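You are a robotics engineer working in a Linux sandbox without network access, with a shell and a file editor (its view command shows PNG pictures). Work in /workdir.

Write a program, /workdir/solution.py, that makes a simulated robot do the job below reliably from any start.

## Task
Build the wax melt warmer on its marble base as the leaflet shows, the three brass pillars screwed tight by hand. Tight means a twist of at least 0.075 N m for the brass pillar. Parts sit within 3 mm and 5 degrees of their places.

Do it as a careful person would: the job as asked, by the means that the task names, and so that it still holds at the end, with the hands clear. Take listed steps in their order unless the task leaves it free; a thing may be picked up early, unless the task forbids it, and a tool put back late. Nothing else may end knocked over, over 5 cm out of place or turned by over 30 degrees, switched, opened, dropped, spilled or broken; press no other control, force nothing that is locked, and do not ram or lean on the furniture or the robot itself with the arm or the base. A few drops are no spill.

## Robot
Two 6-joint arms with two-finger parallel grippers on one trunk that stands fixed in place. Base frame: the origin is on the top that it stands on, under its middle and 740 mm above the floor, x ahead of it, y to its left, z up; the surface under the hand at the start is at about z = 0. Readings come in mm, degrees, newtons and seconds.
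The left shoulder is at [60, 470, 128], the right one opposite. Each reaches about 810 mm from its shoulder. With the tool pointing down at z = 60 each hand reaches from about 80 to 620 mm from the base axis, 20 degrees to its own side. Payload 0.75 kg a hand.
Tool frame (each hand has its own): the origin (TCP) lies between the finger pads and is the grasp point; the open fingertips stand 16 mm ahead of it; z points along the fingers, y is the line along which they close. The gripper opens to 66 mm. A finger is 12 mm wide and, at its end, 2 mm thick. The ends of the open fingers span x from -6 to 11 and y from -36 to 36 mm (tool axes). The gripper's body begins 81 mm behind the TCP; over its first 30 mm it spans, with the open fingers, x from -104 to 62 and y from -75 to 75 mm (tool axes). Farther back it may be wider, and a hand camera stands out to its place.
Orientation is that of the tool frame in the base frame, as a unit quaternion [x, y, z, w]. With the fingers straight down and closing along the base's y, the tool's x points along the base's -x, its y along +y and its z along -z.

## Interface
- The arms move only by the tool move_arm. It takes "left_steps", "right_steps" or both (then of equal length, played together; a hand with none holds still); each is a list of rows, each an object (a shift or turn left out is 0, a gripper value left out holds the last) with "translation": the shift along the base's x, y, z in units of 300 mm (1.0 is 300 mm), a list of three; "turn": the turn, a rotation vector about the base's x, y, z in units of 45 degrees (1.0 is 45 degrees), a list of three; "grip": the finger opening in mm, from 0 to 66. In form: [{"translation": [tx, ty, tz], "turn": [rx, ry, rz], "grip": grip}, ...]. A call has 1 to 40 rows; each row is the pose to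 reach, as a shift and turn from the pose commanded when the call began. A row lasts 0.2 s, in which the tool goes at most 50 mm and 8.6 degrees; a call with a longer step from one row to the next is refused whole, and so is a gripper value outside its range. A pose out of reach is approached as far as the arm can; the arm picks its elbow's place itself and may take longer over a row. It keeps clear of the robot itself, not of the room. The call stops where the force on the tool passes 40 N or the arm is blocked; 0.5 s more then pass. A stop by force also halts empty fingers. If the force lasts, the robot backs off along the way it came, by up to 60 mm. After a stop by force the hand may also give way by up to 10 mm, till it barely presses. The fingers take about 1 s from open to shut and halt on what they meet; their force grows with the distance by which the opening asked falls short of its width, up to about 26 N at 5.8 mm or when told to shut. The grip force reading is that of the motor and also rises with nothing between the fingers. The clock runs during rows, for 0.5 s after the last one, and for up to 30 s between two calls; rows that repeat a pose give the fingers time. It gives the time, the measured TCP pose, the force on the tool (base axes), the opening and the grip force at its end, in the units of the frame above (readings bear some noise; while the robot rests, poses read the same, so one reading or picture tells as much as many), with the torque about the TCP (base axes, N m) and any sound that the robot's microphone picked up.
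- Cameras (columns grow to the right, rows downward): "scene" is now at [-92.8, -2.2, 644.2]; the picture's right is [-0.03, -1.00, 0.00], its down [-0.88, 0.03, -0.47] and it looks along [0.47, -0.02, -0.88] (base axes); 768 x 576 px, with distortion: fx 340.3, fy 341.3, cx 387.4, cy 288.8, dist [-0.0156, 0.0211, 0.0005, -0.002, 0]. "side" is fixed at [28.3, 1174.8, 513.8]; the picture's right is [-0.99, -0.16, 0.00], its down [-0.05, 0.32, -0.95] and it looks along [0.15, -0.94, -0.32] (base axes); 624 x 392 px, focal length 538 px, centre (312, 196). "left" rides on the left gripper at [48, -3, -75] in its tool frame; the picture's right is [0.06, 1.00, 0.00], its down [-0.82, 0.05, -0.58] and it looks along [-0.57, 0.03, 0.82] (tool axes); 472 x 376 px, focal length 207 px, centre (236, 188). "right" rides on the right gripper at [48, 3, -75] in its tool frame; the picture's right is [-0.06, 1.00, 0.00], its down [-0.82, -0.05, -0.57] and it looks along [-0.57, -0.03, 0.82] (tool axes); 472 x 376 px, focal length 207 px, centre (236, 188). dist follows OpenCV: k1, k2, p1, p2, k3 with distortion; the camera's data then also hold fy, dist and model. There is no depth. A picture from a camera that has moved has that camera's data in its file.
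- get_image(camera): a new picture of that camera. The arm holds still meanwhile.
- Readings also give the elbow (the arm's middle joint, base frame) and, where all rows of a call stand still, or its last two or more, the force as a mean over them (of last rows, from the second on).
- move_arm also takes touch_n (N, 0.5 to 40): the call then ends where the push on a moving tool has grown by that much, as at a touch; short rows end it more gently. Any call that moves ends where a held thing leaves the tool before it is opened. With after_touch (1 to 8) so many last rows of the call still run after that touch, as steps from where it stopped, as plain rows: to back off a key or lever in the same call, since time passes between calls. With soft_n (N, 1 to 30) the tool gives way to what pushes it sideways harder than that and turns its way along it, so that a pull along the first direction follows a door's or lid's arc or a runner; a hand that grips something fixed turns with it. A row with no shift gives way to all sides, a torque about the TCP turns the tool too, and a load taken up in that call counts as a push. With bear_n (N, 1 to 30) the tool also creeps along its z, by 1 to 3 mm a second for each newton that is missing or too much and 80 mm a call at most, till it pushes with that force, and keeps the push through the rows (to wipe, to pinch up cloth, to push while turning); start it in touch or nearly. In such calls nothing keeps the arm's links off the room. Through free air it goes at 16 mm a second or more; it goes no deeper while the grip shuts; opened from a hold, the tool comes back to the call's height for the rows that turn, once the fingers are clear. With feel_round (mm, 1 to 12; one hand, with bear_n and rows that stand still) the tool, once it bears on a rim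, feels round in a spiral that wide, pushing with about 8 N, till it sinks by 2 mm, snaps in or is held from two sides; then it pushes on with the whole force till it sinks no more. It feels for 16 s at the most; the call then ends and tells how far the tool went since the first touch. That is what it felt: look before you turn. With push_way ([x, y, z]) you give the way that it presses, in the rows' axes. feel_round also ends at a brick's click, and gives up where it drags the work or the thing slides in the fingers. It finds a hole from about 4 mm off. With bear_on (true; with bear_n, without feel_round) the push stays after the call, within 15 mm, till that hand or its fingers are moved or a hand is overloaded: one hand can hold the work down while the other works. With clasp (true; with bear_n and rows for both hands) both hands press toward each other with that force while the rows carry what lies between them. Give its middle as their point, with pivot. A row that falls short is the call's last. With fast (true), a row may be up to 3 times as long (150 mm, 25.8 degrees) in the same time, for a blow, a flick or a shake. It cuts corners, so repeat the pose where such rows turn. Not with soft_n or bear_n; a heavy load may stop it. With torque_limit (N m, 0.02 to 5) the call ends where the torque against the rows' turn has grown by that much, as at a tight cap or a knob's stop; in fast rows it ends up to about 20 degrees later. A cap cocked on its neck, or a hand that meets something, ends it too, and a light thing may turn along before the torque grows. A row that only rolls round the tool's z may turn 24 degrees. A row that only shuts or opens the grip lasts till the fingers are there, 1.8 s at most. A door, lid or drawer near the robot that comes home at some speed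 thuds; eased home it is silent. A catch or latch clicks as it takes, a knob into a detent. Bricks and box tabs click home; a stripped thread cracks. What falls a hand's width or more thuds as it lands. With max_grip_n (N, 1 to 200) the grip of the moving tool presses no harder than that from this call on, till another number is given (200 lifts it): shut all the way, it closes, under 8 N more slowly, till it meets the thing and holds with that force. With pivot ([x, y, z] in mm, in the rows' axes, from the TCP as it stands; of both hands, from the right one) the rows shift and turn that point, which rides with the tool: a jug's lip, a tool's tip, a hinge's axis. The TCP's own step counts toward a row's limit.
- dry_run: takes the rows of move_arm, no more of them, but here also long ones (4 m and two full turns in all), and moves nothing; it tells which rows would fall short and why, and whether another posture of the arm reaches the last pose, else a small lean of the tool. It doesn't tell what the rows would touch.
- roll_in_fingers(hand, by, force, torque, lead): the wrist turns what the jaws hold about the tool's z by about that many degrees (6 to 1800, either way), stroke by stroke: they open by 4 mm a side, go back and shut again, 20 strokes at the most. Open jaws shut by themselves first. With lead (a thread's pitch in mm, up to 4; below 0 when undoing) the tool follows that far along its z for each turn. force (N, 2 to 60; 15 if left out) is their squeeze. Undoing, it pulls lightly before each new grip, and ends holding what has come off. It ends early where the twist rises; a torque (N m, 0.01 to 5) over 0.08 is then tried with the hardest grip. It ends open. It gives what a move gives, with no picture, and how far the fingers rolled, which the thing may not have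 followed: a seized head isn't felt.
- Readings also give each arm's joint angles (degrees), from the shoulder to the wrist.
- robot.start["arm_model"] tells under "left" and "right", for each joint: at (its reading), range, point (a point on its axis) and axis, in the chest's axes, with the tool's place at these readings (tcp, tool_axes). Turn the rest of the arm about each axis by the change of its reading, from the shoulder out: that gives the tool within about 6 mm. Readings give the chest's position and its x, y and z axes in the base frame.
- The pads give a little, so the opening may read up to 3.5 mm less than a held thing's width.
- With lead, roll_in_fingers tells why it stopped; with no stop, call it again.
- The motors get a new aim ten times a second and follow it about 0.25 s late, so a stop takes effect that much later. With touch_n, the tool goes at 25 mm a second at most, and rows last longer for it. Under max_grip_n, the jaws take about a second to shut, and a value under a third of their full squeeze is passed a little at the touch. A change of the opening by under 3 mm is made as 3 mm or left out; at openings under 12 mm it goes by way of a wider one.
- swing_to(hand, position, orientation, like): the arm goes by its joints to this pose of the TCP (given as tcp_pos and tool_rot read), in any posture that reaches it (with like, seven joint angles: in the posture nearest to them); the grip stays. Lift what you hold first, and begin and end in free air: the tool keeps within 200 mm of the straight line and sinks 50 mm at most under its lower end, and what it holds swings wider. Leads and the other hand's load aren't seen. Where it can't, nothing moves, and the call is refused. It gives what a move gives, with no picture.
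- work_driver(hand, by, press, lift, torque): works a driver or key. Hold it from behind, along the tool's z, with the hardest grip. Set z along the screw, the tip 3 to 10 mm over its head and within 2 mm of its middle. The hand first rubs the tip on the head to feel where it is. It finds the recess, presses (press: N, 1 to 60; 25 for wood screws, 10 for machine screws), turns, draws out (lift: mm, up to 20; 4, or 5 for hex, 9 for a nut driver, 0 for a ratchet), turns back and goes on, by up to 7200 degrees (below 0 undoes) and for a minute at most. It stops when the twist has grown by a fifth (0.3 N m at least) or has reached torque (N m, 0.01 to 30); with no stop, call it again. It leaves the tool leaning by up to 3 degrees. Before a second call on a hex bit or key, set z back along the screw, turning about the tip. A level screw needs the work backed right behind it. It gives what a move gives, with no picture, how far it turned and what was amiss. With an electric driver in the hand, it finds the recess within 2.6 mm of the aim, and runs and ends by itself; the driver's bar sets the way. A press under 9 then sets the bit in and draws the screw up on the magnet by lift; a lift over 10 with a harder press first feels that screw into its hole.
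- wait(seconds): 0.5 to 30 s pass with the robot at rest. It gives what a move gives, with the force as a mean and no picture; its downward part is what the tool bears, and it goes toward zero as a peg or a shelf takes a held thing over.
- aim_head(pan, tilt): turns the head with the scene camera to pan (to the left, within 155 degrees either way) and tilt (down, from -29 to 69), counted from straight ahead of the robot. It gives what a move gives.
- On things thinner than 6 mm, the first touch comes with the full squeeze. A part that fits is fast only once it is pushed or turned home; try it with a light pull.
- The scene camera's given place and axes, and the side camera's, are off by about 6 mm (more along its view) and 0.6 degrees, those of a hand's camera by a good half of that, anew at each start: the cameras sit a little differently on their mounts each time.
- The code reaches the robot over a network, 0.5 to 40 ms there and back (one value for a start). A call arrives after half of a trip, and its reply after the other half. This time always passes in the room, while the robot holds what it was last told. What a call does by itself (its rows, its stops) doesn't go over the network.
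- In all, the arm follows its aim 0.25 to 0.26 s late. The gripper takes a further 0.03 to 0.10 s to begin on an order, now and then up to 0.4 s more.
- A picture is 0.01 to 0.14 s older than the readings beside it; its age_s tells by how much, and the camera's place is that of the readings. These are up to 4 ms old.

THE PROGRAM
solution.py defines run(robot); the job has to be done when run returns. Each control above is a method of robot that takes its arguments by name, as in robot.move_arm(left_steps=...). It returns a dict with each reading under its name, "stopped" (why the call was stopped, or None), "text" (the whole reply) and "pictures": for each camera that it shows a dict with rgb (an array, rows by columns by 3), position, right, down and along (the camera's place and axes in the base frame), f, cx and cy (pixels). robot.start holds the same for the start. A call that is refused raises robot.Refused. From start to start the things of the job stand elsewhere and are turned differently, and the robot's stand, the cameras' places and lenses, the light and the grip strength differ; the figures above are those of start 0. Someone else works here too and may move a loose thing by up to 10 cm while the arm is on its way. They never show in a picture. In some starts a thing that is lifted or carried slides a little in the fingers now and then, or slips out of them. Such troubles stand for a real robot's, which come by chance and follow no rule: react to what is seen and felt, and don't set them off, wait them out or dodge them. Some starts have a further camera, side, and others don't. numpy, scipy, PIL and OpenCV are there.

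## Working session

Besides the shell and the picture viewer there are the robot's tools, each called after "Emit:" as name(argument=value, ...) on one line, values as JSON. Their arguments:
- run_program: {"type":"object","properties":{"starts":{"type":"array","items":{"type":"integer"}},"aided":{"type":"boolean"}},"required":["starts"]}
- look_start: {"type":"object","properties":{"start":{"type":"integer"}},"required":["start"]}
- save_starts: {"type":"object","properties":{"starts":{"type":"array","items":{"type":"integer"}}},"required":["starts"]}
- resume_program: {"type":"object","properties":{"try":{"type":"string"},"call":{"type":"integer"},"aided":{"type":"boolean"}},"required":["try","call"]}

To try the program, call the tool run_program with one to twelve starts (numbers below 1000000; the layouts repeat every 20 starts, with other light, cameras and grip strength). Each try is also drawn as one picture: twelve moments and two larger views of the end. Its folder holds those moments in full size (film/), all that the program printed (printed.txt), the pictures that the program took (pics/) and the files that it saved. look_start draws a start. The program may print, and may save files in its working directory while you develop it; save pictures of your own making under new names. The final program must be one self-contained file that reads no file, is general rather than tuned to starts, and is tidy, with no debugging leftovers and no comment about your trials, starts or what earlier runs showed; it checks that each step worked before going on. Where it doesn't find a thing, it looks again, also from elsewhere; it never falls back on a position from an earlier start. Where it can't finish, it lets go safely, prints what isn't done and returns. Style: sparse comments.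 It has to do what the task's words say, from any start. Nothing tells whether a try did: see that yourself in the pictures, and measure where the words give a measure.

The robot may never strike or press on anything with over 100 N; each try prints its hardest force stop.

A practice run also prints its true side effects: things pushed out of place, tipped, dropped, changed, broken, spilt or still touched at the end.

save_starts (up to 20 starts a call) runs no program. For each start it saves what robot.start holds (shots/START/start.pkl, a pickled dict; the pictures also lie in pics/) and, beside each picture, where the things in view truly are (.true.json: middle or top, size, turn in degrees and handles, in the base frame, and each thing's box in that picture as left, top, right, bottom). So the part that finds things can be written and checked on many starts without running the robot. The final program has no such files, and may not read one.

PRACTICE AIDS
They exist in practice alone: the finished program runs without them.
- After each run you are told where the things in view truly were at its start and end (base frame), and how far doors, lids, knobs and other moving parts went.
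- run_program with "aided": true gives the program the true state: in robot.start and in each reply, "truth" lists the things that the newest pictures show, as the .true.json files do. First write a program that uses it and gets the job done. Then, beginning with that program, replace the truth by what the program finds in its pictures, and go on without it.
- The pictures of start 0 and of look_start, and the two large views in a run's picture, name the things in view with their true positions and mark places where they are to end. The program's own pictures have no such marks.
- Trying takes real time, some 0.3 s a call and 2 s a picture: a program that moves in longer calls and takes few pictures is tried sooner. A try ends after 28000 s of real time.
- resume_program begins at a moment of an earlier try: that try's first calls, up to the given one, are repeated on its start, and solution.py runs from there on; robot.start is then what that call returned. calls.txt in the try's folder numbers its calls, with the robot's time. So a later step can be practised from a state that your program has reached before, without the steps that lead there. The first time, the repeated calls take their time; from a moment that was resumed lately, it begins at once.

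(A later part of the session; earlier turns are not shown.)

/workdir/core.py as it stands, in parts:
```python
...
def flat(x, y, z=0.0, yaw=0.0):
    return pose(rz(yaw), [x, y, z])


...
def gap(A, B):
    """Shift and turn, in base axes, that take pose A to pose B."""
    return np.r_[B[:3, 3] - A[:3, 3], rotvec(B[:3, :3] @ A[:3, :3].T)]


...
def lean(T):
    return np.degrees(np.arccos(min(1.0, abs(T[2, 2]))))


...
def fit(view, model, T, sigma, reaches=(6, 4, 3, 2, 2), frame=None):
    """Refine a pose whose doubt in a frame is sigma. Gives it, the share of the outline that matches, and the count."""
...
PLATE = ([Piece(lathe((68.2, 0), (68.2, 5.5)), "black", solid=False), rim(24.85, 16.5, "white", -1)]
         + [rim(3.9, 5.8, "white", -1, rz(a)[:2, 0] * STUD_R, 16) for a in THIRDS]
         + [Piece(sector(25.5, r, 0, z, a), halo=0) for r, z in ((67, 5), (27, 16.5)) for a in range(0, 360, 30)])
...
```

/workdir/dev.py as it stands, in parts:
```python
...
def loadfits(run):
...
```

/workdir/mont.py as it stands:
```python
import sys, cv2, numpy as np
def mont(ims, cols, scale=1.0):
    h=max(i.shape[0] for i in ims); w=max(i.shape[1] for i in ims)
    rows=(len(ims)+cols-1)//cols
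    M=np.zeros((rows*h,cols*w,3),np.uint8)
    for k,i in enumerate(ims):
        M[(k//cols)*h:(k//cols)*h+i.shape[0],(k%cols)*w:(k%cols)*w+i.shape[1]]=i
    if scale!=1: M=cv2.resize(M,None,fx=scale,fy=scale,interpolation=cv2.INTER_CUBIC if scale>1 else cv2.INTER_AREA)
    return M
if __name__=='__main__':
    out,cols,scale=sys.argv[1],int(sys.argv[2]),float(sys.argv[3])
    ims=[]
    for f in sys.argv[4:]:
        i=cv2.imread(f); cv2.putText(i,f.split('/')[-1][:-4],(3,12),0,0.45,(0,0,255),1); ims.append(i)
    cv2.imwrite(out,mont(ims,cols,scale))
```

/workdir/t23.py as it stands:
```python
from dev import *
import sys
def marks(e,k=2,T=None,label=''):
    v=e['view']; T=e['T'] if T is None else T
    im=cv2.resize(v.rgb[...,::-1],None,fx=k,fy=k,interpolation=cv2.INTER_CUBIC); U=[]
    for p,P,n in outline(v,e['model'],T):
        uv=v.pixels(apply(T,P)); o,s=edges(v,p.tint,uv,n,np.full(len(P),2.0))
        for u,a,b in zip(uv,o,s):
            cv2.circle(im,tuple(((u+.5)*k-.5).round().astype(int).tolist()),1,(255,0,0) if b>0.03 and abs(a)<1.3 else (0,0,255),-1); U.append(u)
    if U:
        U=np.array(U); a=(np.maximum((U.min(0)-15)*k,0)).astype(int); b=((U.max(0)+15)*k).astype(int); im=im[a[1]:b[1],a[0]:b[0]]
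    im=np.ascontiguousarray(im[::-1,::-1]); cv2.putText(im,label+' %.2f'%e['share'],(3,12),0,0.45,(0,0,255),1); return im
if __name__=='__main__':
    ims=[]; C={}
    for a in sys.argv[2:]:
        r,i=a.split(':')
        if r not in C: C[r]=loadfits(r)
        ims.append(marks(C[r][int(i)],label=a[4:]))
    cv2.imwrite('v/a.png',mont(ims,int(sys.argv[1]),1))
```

View /workdir/v/a.png

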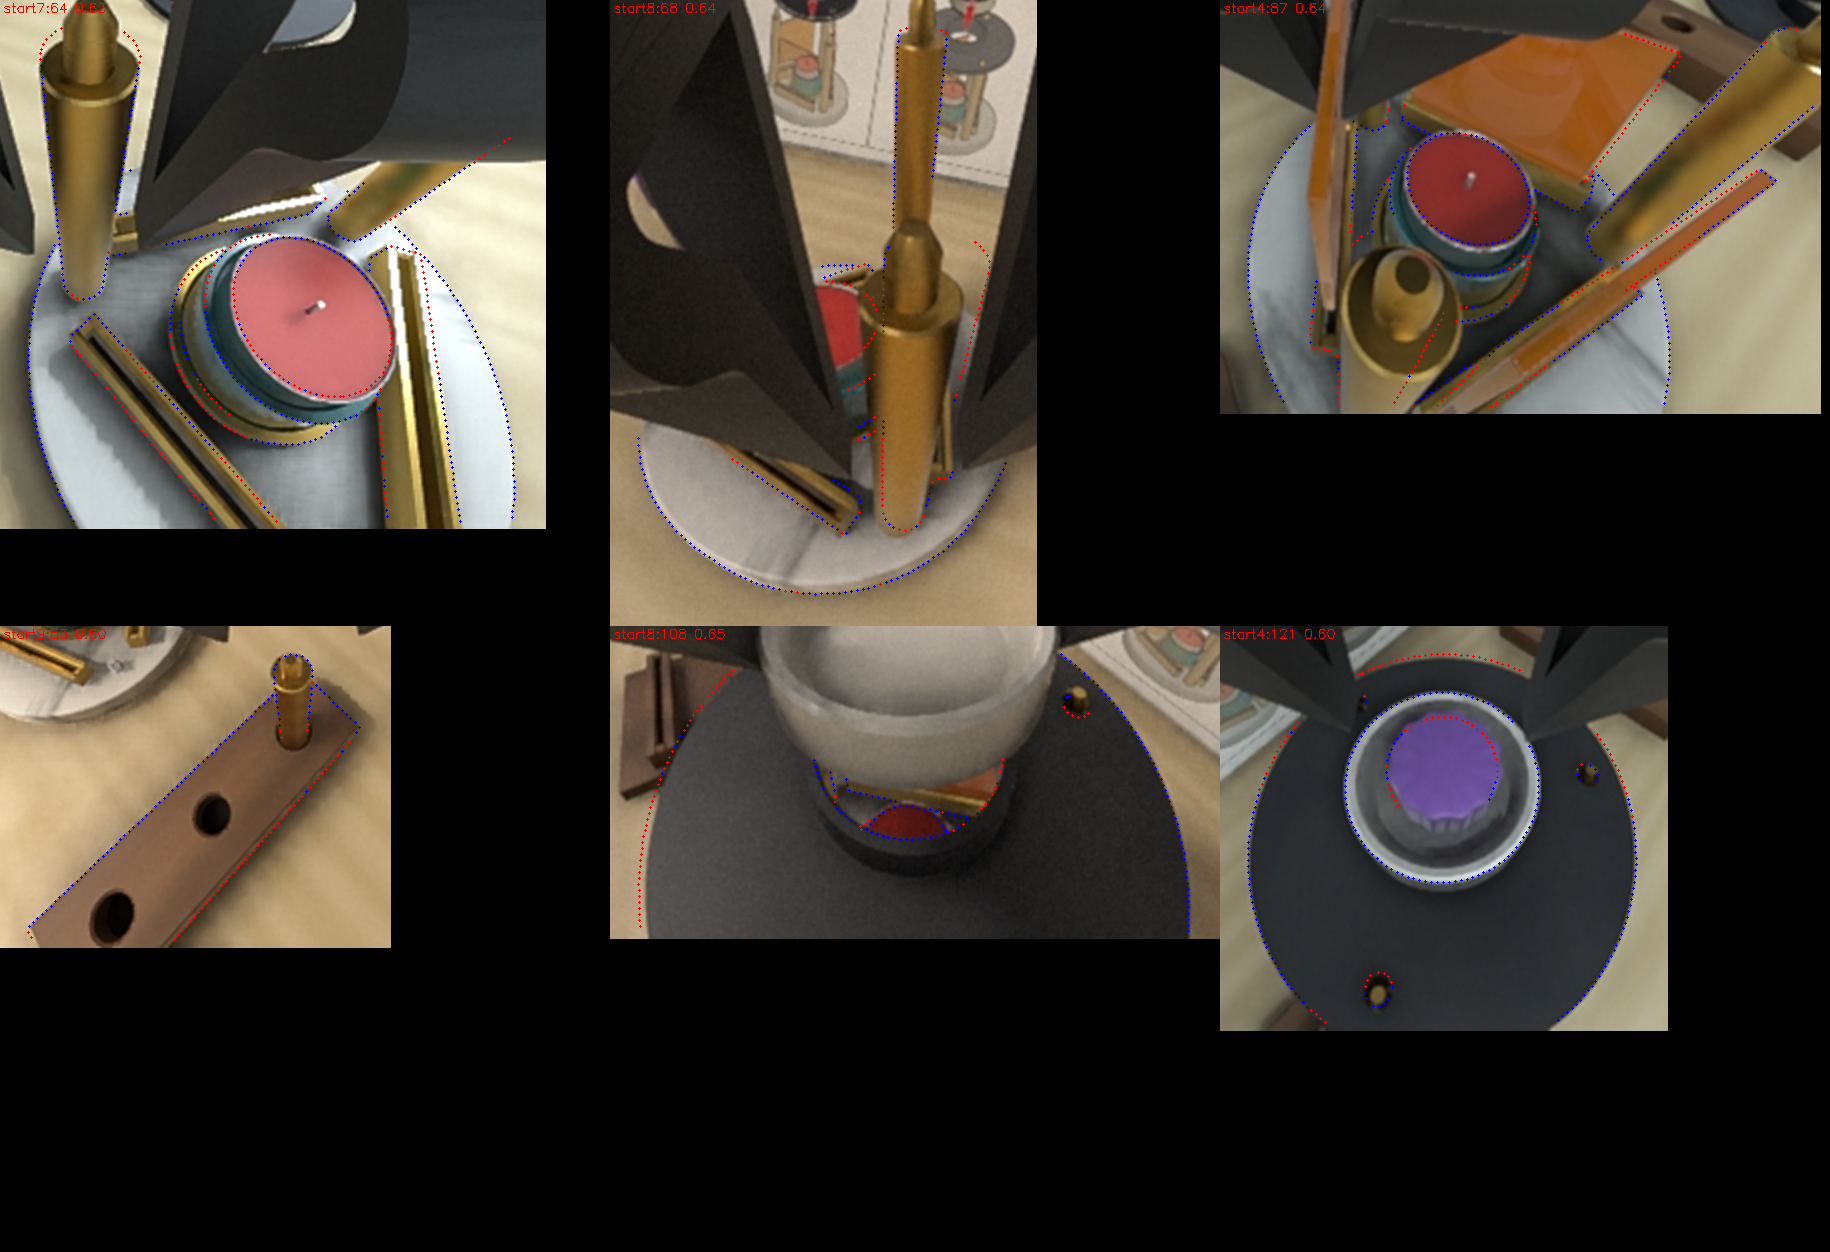

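```bash
cd /workdir && cat > t24.py <<'EOF'
from dev import *
import collections,sys
R=collections.defaultdict(list)
V=dict(old=((3,3,2,.6,.6,2),(6,4,3,2,2)), loose=((4,4,4,1.2,1.2,2),(6,4,3,2,2)), wide=((4,4,4,1.2,1.2,2),(12,9,6,4,3,2,2)), mid=((4,4,4,1.2,1.2,2),(8,8,6,4,3,2,2)), wide2=((4,4,4,.6,.6,2),(12,9,6,4,3,2,2)))
lab=[]
for run in sys.argv[1:]:
    F=loadfits(run)
    for i,e in enumerate(F):
        if e['who']=='sight' and e['name']=='marble base' and e['sigma'][0]==3 and (e['share']<0.8 or i%5==0):
            lab.append(run[-1]+':%d'%i)
            for k,(s,r) in V.items():
                T,sh,n=fit(e['view'],e['model'],e['T0'],s,r); R[k].append((sh,*gap(e['T0'],T)))
for k in V:
    a=np.array(R[k]); print(k,np.percentile(a[:,0],[0,5,25,50,75]),a[:,0].mean().round(3),a[:,1:].std(0))
best=np.max([np.array(R[k])[:,0] for k in ('loose','wide')],0); print(np.percentile(best,[0,5,25,50,75]),best.mean())
for i in np.argsort(best)[:8]: print(lab[i],[round(R[k][i][0],2) for k in V])
EOF
time python3 t24.py 020_start4 020_start5 020_start7 020_start8 020_start9
```

```text
old [0.44 0.64 0.73 0.78 0.84] 0.776 [0.69 0.63 0.91 0.35 0.31 0.77]
loose [0.44 0.64 0.73 0.77 0.84] 0.777 [0.82 0.75 0.92 0.45 0.4  0.77]
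wide [0.43 0.67 0.74 0.78 0.84] 0.787 [0.82 0.87 0.99 0.49 0.43 0.91]
mid [0.44 0.65 0.74 0.77 0.84] 0.783 [0.68 0.78 1.02 0.43 0.35 0.85]
wide2 [0.42 0.66 0.74 0.78 0.84] 0.785 [0.63 0.64 1.01 0.3  0.29 0.89]
[0.44 0.67 0.75 0.78 0.85] 0.7890977453381455
5:111 [np.float64(0.44), np.float64(0.44), np.float64(0.43), np.float64(0.44), np.float64(0.42)]
8:120 [np.float64(0.49), np.float64(0.46), np.float64(0.47), np.float64(0.47), np.float64(0.49)]
8:110 [np.float64(0.49), np.float64(0.52), np.float64(0.62), np.float64(0.59), np.float64(0.56)]
8:91 [np.float64(0.65), np.float64(0.66), np.float64(0.65), np.float64(0.65), np.float64(0.65)]
7:64 [np.float64(0.63), np.float64(0.62), np.float64(0.66), np.float64(0.66), np.float64(0.66)]
8:67 [np.float64(0.64), np.float64(0.66), np.float64(0.66), np.float64(0.66), np.float64(0.66)]
7:63 [np.float64(0.67), np.float64(0.68), np.float64(0.68), np.float64(0.68), np.float64(0.68)]
8:50 [np.float64(0.68), np.float64(0.68), np.float64(0.68), np.float64(0.68), np.float64(0.69)]
real	2m12.108s
user	2m12.034s
sys	0m0.244s
```

```bash
cd /workdir && cat > t25.py <<'EOF'
from t23 import *
ims=[]; C={}
for a in '020_start8:108 020_start8:110 020_start4:121 020_start7:64 020_start8:91 020_start8:67'.split():
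    r,i=a.split(':')
    if r not in C: C[r]=loadfits(r)
    e=C[r][int(i)]
    T,e['share'],n=fit(e['view'],e['model'],e['T0'],(4,4,4,1.2,1.2,2),(12,9,6,4,3,2,2)); print(a,gap(e['T0'],T),T[:3,3],lean(T))
    if int(i)>100:
        T2,sh,n=fit(e['view'],PLATE,T@flat(0,0,113),(4,4,4,1.2,1.2,2),(12,9,6,4,3,2,2)); print('   plate only',sh,gap(T@flat(0,0,113),T2))
    ims.append(marks(e,T=T,label=a[4:],k=1.5))
cv2.imwrite('v/a.png',mont(ims,3,1))
EOF
python3 t25.py; tail -22 runs/020_start8/printed.txt
```

```text
020_start8:108 [ 0.88  1.02 -2.68  0.19  0.64  1.58] [296.08  91.56  -2.68] 0.6704478005060267
   plate only 0.779874213836478 [-0.22  0.02 -0.11 -0.54 -0.31  1.34]
020_start8:110 [ 3.05  2.23 -1.6   0.38 -0.25  1.45] [296.25  91.27  -1.6 ] 0.4538841861493116
   plate only 0.7714285714285715 [ 1.08  0.08 -1.16  0.17 -0.12  0.79]
020_start4:121 [ 1.08 -0.22 -3.57 -0.18 -0.58 -0.23] [411.2  106.58  -3.57] 0.6121034576384937
   plate only 0.6296296296296297 [-0.02  0.16 -0.19 -0.47 -0.08 -0.1 ]
020_start7:64 [-0.49 -0.65 -1.18 -0.92 -0.22  1.84] [361.26  28.69  -1.18] 0.9488271966979116
020_start8:91 [ 0.11 -0.15 -0.44  0.5  -0.17  0.94] [295.68  92.11  -0.44] 0.5244733971254136
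020_start8:67 [ 0.99  0.83  1.2  -0.39 -1.26  1.  ] [300.42  95.15   1.2 ] 1.3180118691315323
 place t630 True f84
 seated True 1.00 [ 0.4 -0.6 -0.5  0.7 -0.1 -0.3] true [254.0, 97.0] y-101 t0 z[18.0, 94.0] | true [293.0, 90.0] y-101 t0 z[0.0, 30.0]
CK 7 354
 pick t646 l amber pane tilt 8 True open 2.0 [ 1.5  0.7 -1.2 -0.6  0.9  0.2] f88
   down (0, 0) -3 [ 1.2  0.3 -0.2  0.   0.1 -0.1] [-3.4, 3.6, 12.9]
 place t665 True f92
 seated True 0.98 [ 0.1  0.7  0.7  0.2 -0.4 -0.1] true [319.0, 120.0] y-41 t0 z[18.0, 94.0] | true [293.0, 90.0] y-101 t0 z[0.0, 30.0]
CK 8 372
 pick t698 r top plate tilt 15 True open 55.4 [ 0.  -0.1  0.8 -0.3 -0.1  0.3] f98
   down (0, 0) -3 [ 0.5 -0.5 -1.8 -0.2 -0.1 -0.2] [4.9, 11.6, 0.3]
 place t712 True f102
 seated True 0.82 [ 0.   0.  -0.  -0.1  0.1  0.1] true [292.0, 90.0] y-100 t0 z[113.0, 130.0] | true [293.0, 90.0] y-101 t0 z[0.0, 30.0]
CK 9 396
 pick t735 r melt dish tilt 22 True open 59.1 [-1.1 -0.2  0.2  0.2 -1.8  0.1] f107
   down (0, 0) -3 [ 0.2  0.5  1.4  0.2 -0.4 -0.1] [4.3, 7.9, 0.6]
 place t757 True f111
 seated True 1.00 [ 0.2 -0.1  0.2  0.  -0.6  0. ] true [292.0, 91.0] y-89 t0 z[124.0, 147.0] | true [293.0, 90.0] y-101 t0 z[0.0, 30.0]
CK 10 421
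 pick t780 l wax melt tilt 0 True open 31.4 [ 1.2  0.3 -1.2 -0.3  0.5  0.1] f116
   down (0, 0) -3 [ 0.9 -0.6  2.9 -0.4 -0.5  0.2] [0.0, -1.3, 9.5]
 place t801 True f120
 seated True 0.07 [-0.3  0.  -0.1 -0.  -0.1  0. ] true [293.0, 90.0] y-17 t1 z[176.0, 197.0] | true [293.0, 90.0] y-101 t0 z[0.0, 30.0]
```

View /workdir/v/a.png

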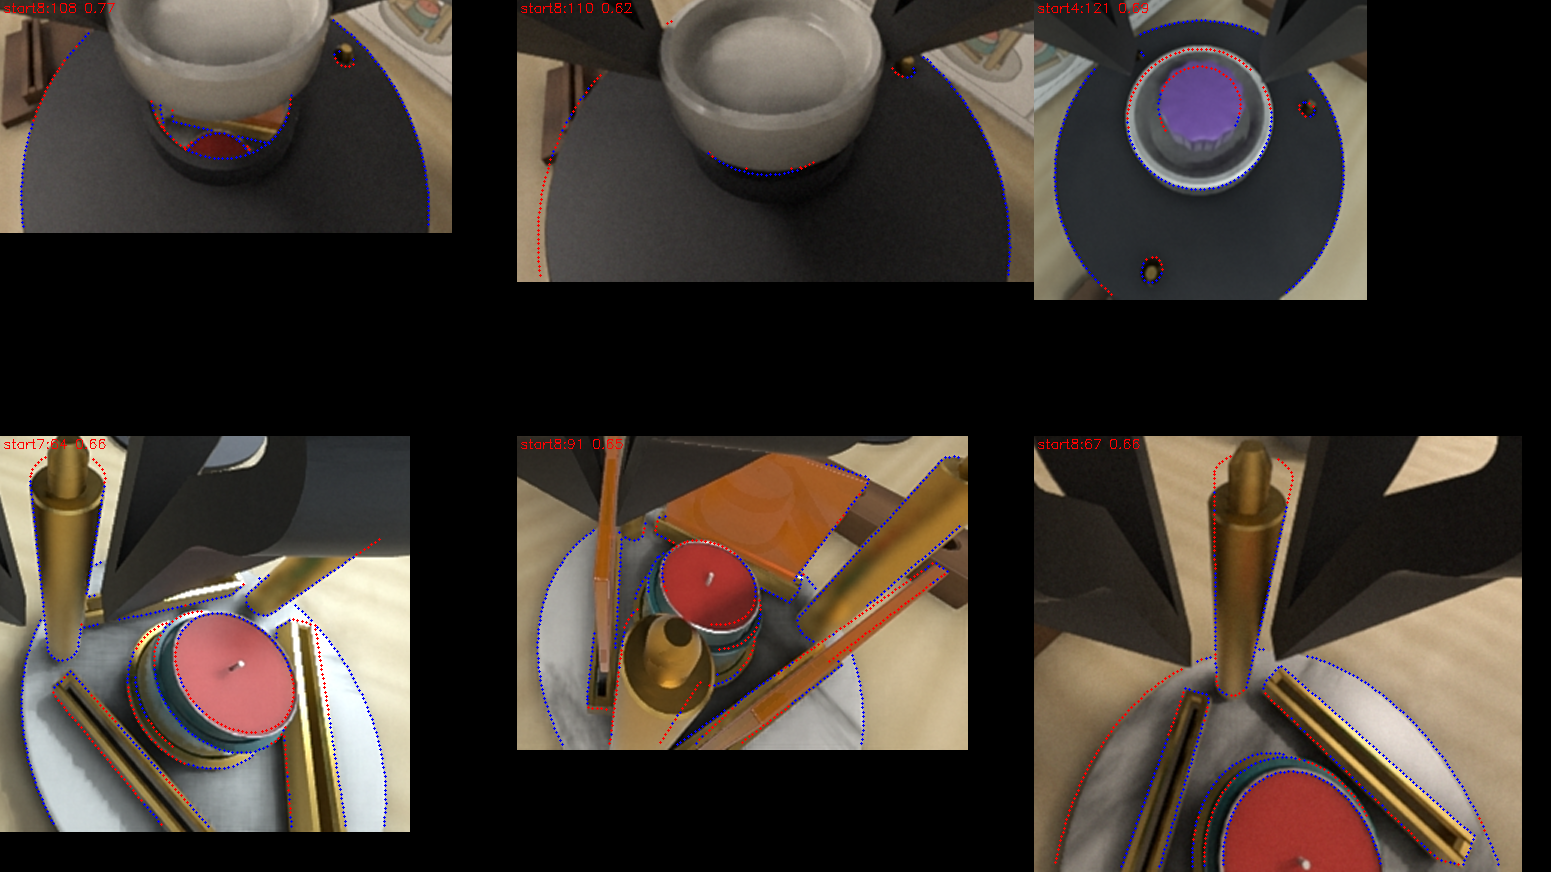

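```bash
cd /workdir && cat > t26.py <<'EOF'
from dev import *
import sys,copy
E=[]
for run in ['020_start4','020_start5','020_start8','020_start9','019_start18']:
    F=loadfits(run)
    for i,e in enumerate(F):
        big=[p for p in e['model'] if p.tint=='black']
        if big and e['who']=='sight' and e['sigma'][0]>2: E.append((run[-2:]+':%d'%i,e,any(p.tint=='china' for p in e['model'])))
def variant(model,r,h,dr,dz):
    out=[]
    for p in model:
        p=copy.copy(p)
        if p.tint=='black':
            c=p.P[:48].mean(0); P=p.P-c; P[:,:2]*=r/68.2; P[48:,2]+=h-5.5; p.P=P+c
        if p.tint=='china':
            c=p.P.mean(0); P=p.P-c; P[:,:2]*=dr/30; P[:,2]+=dz; p.P=P+c
        if p.tint in('black','china','white') or p.tint is None: out.append(p)
        elif p.planes is not None: p.tint=None; out.append(p)
    return out
for r,h,dr,dz in [(68.2,5.5,30,0),(67.7,5.5,30,0),(67.2,5.5,30,0),(66.7,5.5,30,0),(68.2,4.5,30,0),(67.7,5,30,0.7),(67.7,5,30.4,0.7)]:
    res={0:[],1:[],2:[]}
    for lab,e,dish in E:
        T,sh,n=fit(e['view'],variant(e['model'],r,h,dr,dz),e['T'],(4,4,4,.6,.6,2),(10,7,5,3,2,2))
        res[2 if dish else 1 if e['name']=='marble base' else 0].append((sh,T[2,3]))
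    print(r,h,dr,dz,[(len(v),np.mean(v,0).round(3).tolist()) for v in res.values()])
EOF
time python3 t26.py
```

```text
68.2 5.5 30 0 [(9, [0.945, -1.373]), (19, [0.797, -2.273]), (16, [0.793, -3.089])]
67.7 5.5 30 0 [(9, [0.953, -0.786]), (19, [0.811, -1.481]), (16, [0.873, -2.165])]
67.2 5.5 30 0 [(9, [0.944, -0.196]), (19, [0.821, -0.694]), (16, [0.896, -1.089])]
66.7 5.5 30 0 [(9, [0.931, 0.386]), (19, [0.814, 0.116]), (16, [0.891, 0.143])]
68.2 4.5 30 0 [(9, [0.957, -0.778]), (19, [0.814, -1.43]), (16, [0.867, -2.268])]
67.7 5 30 0.7 [(9, [0.954, -0.482]), (19, [0.822, -1.041]), (16, [0.895, -1.795])]
67.7 5 30.4 0.7 [(9, [0.954, -0.482]), (19, [0.822, -1.041]), (16, [0.895, -1.518])]
real	0m44.883s
user	0m44.788s
sys	0m0.268s
```

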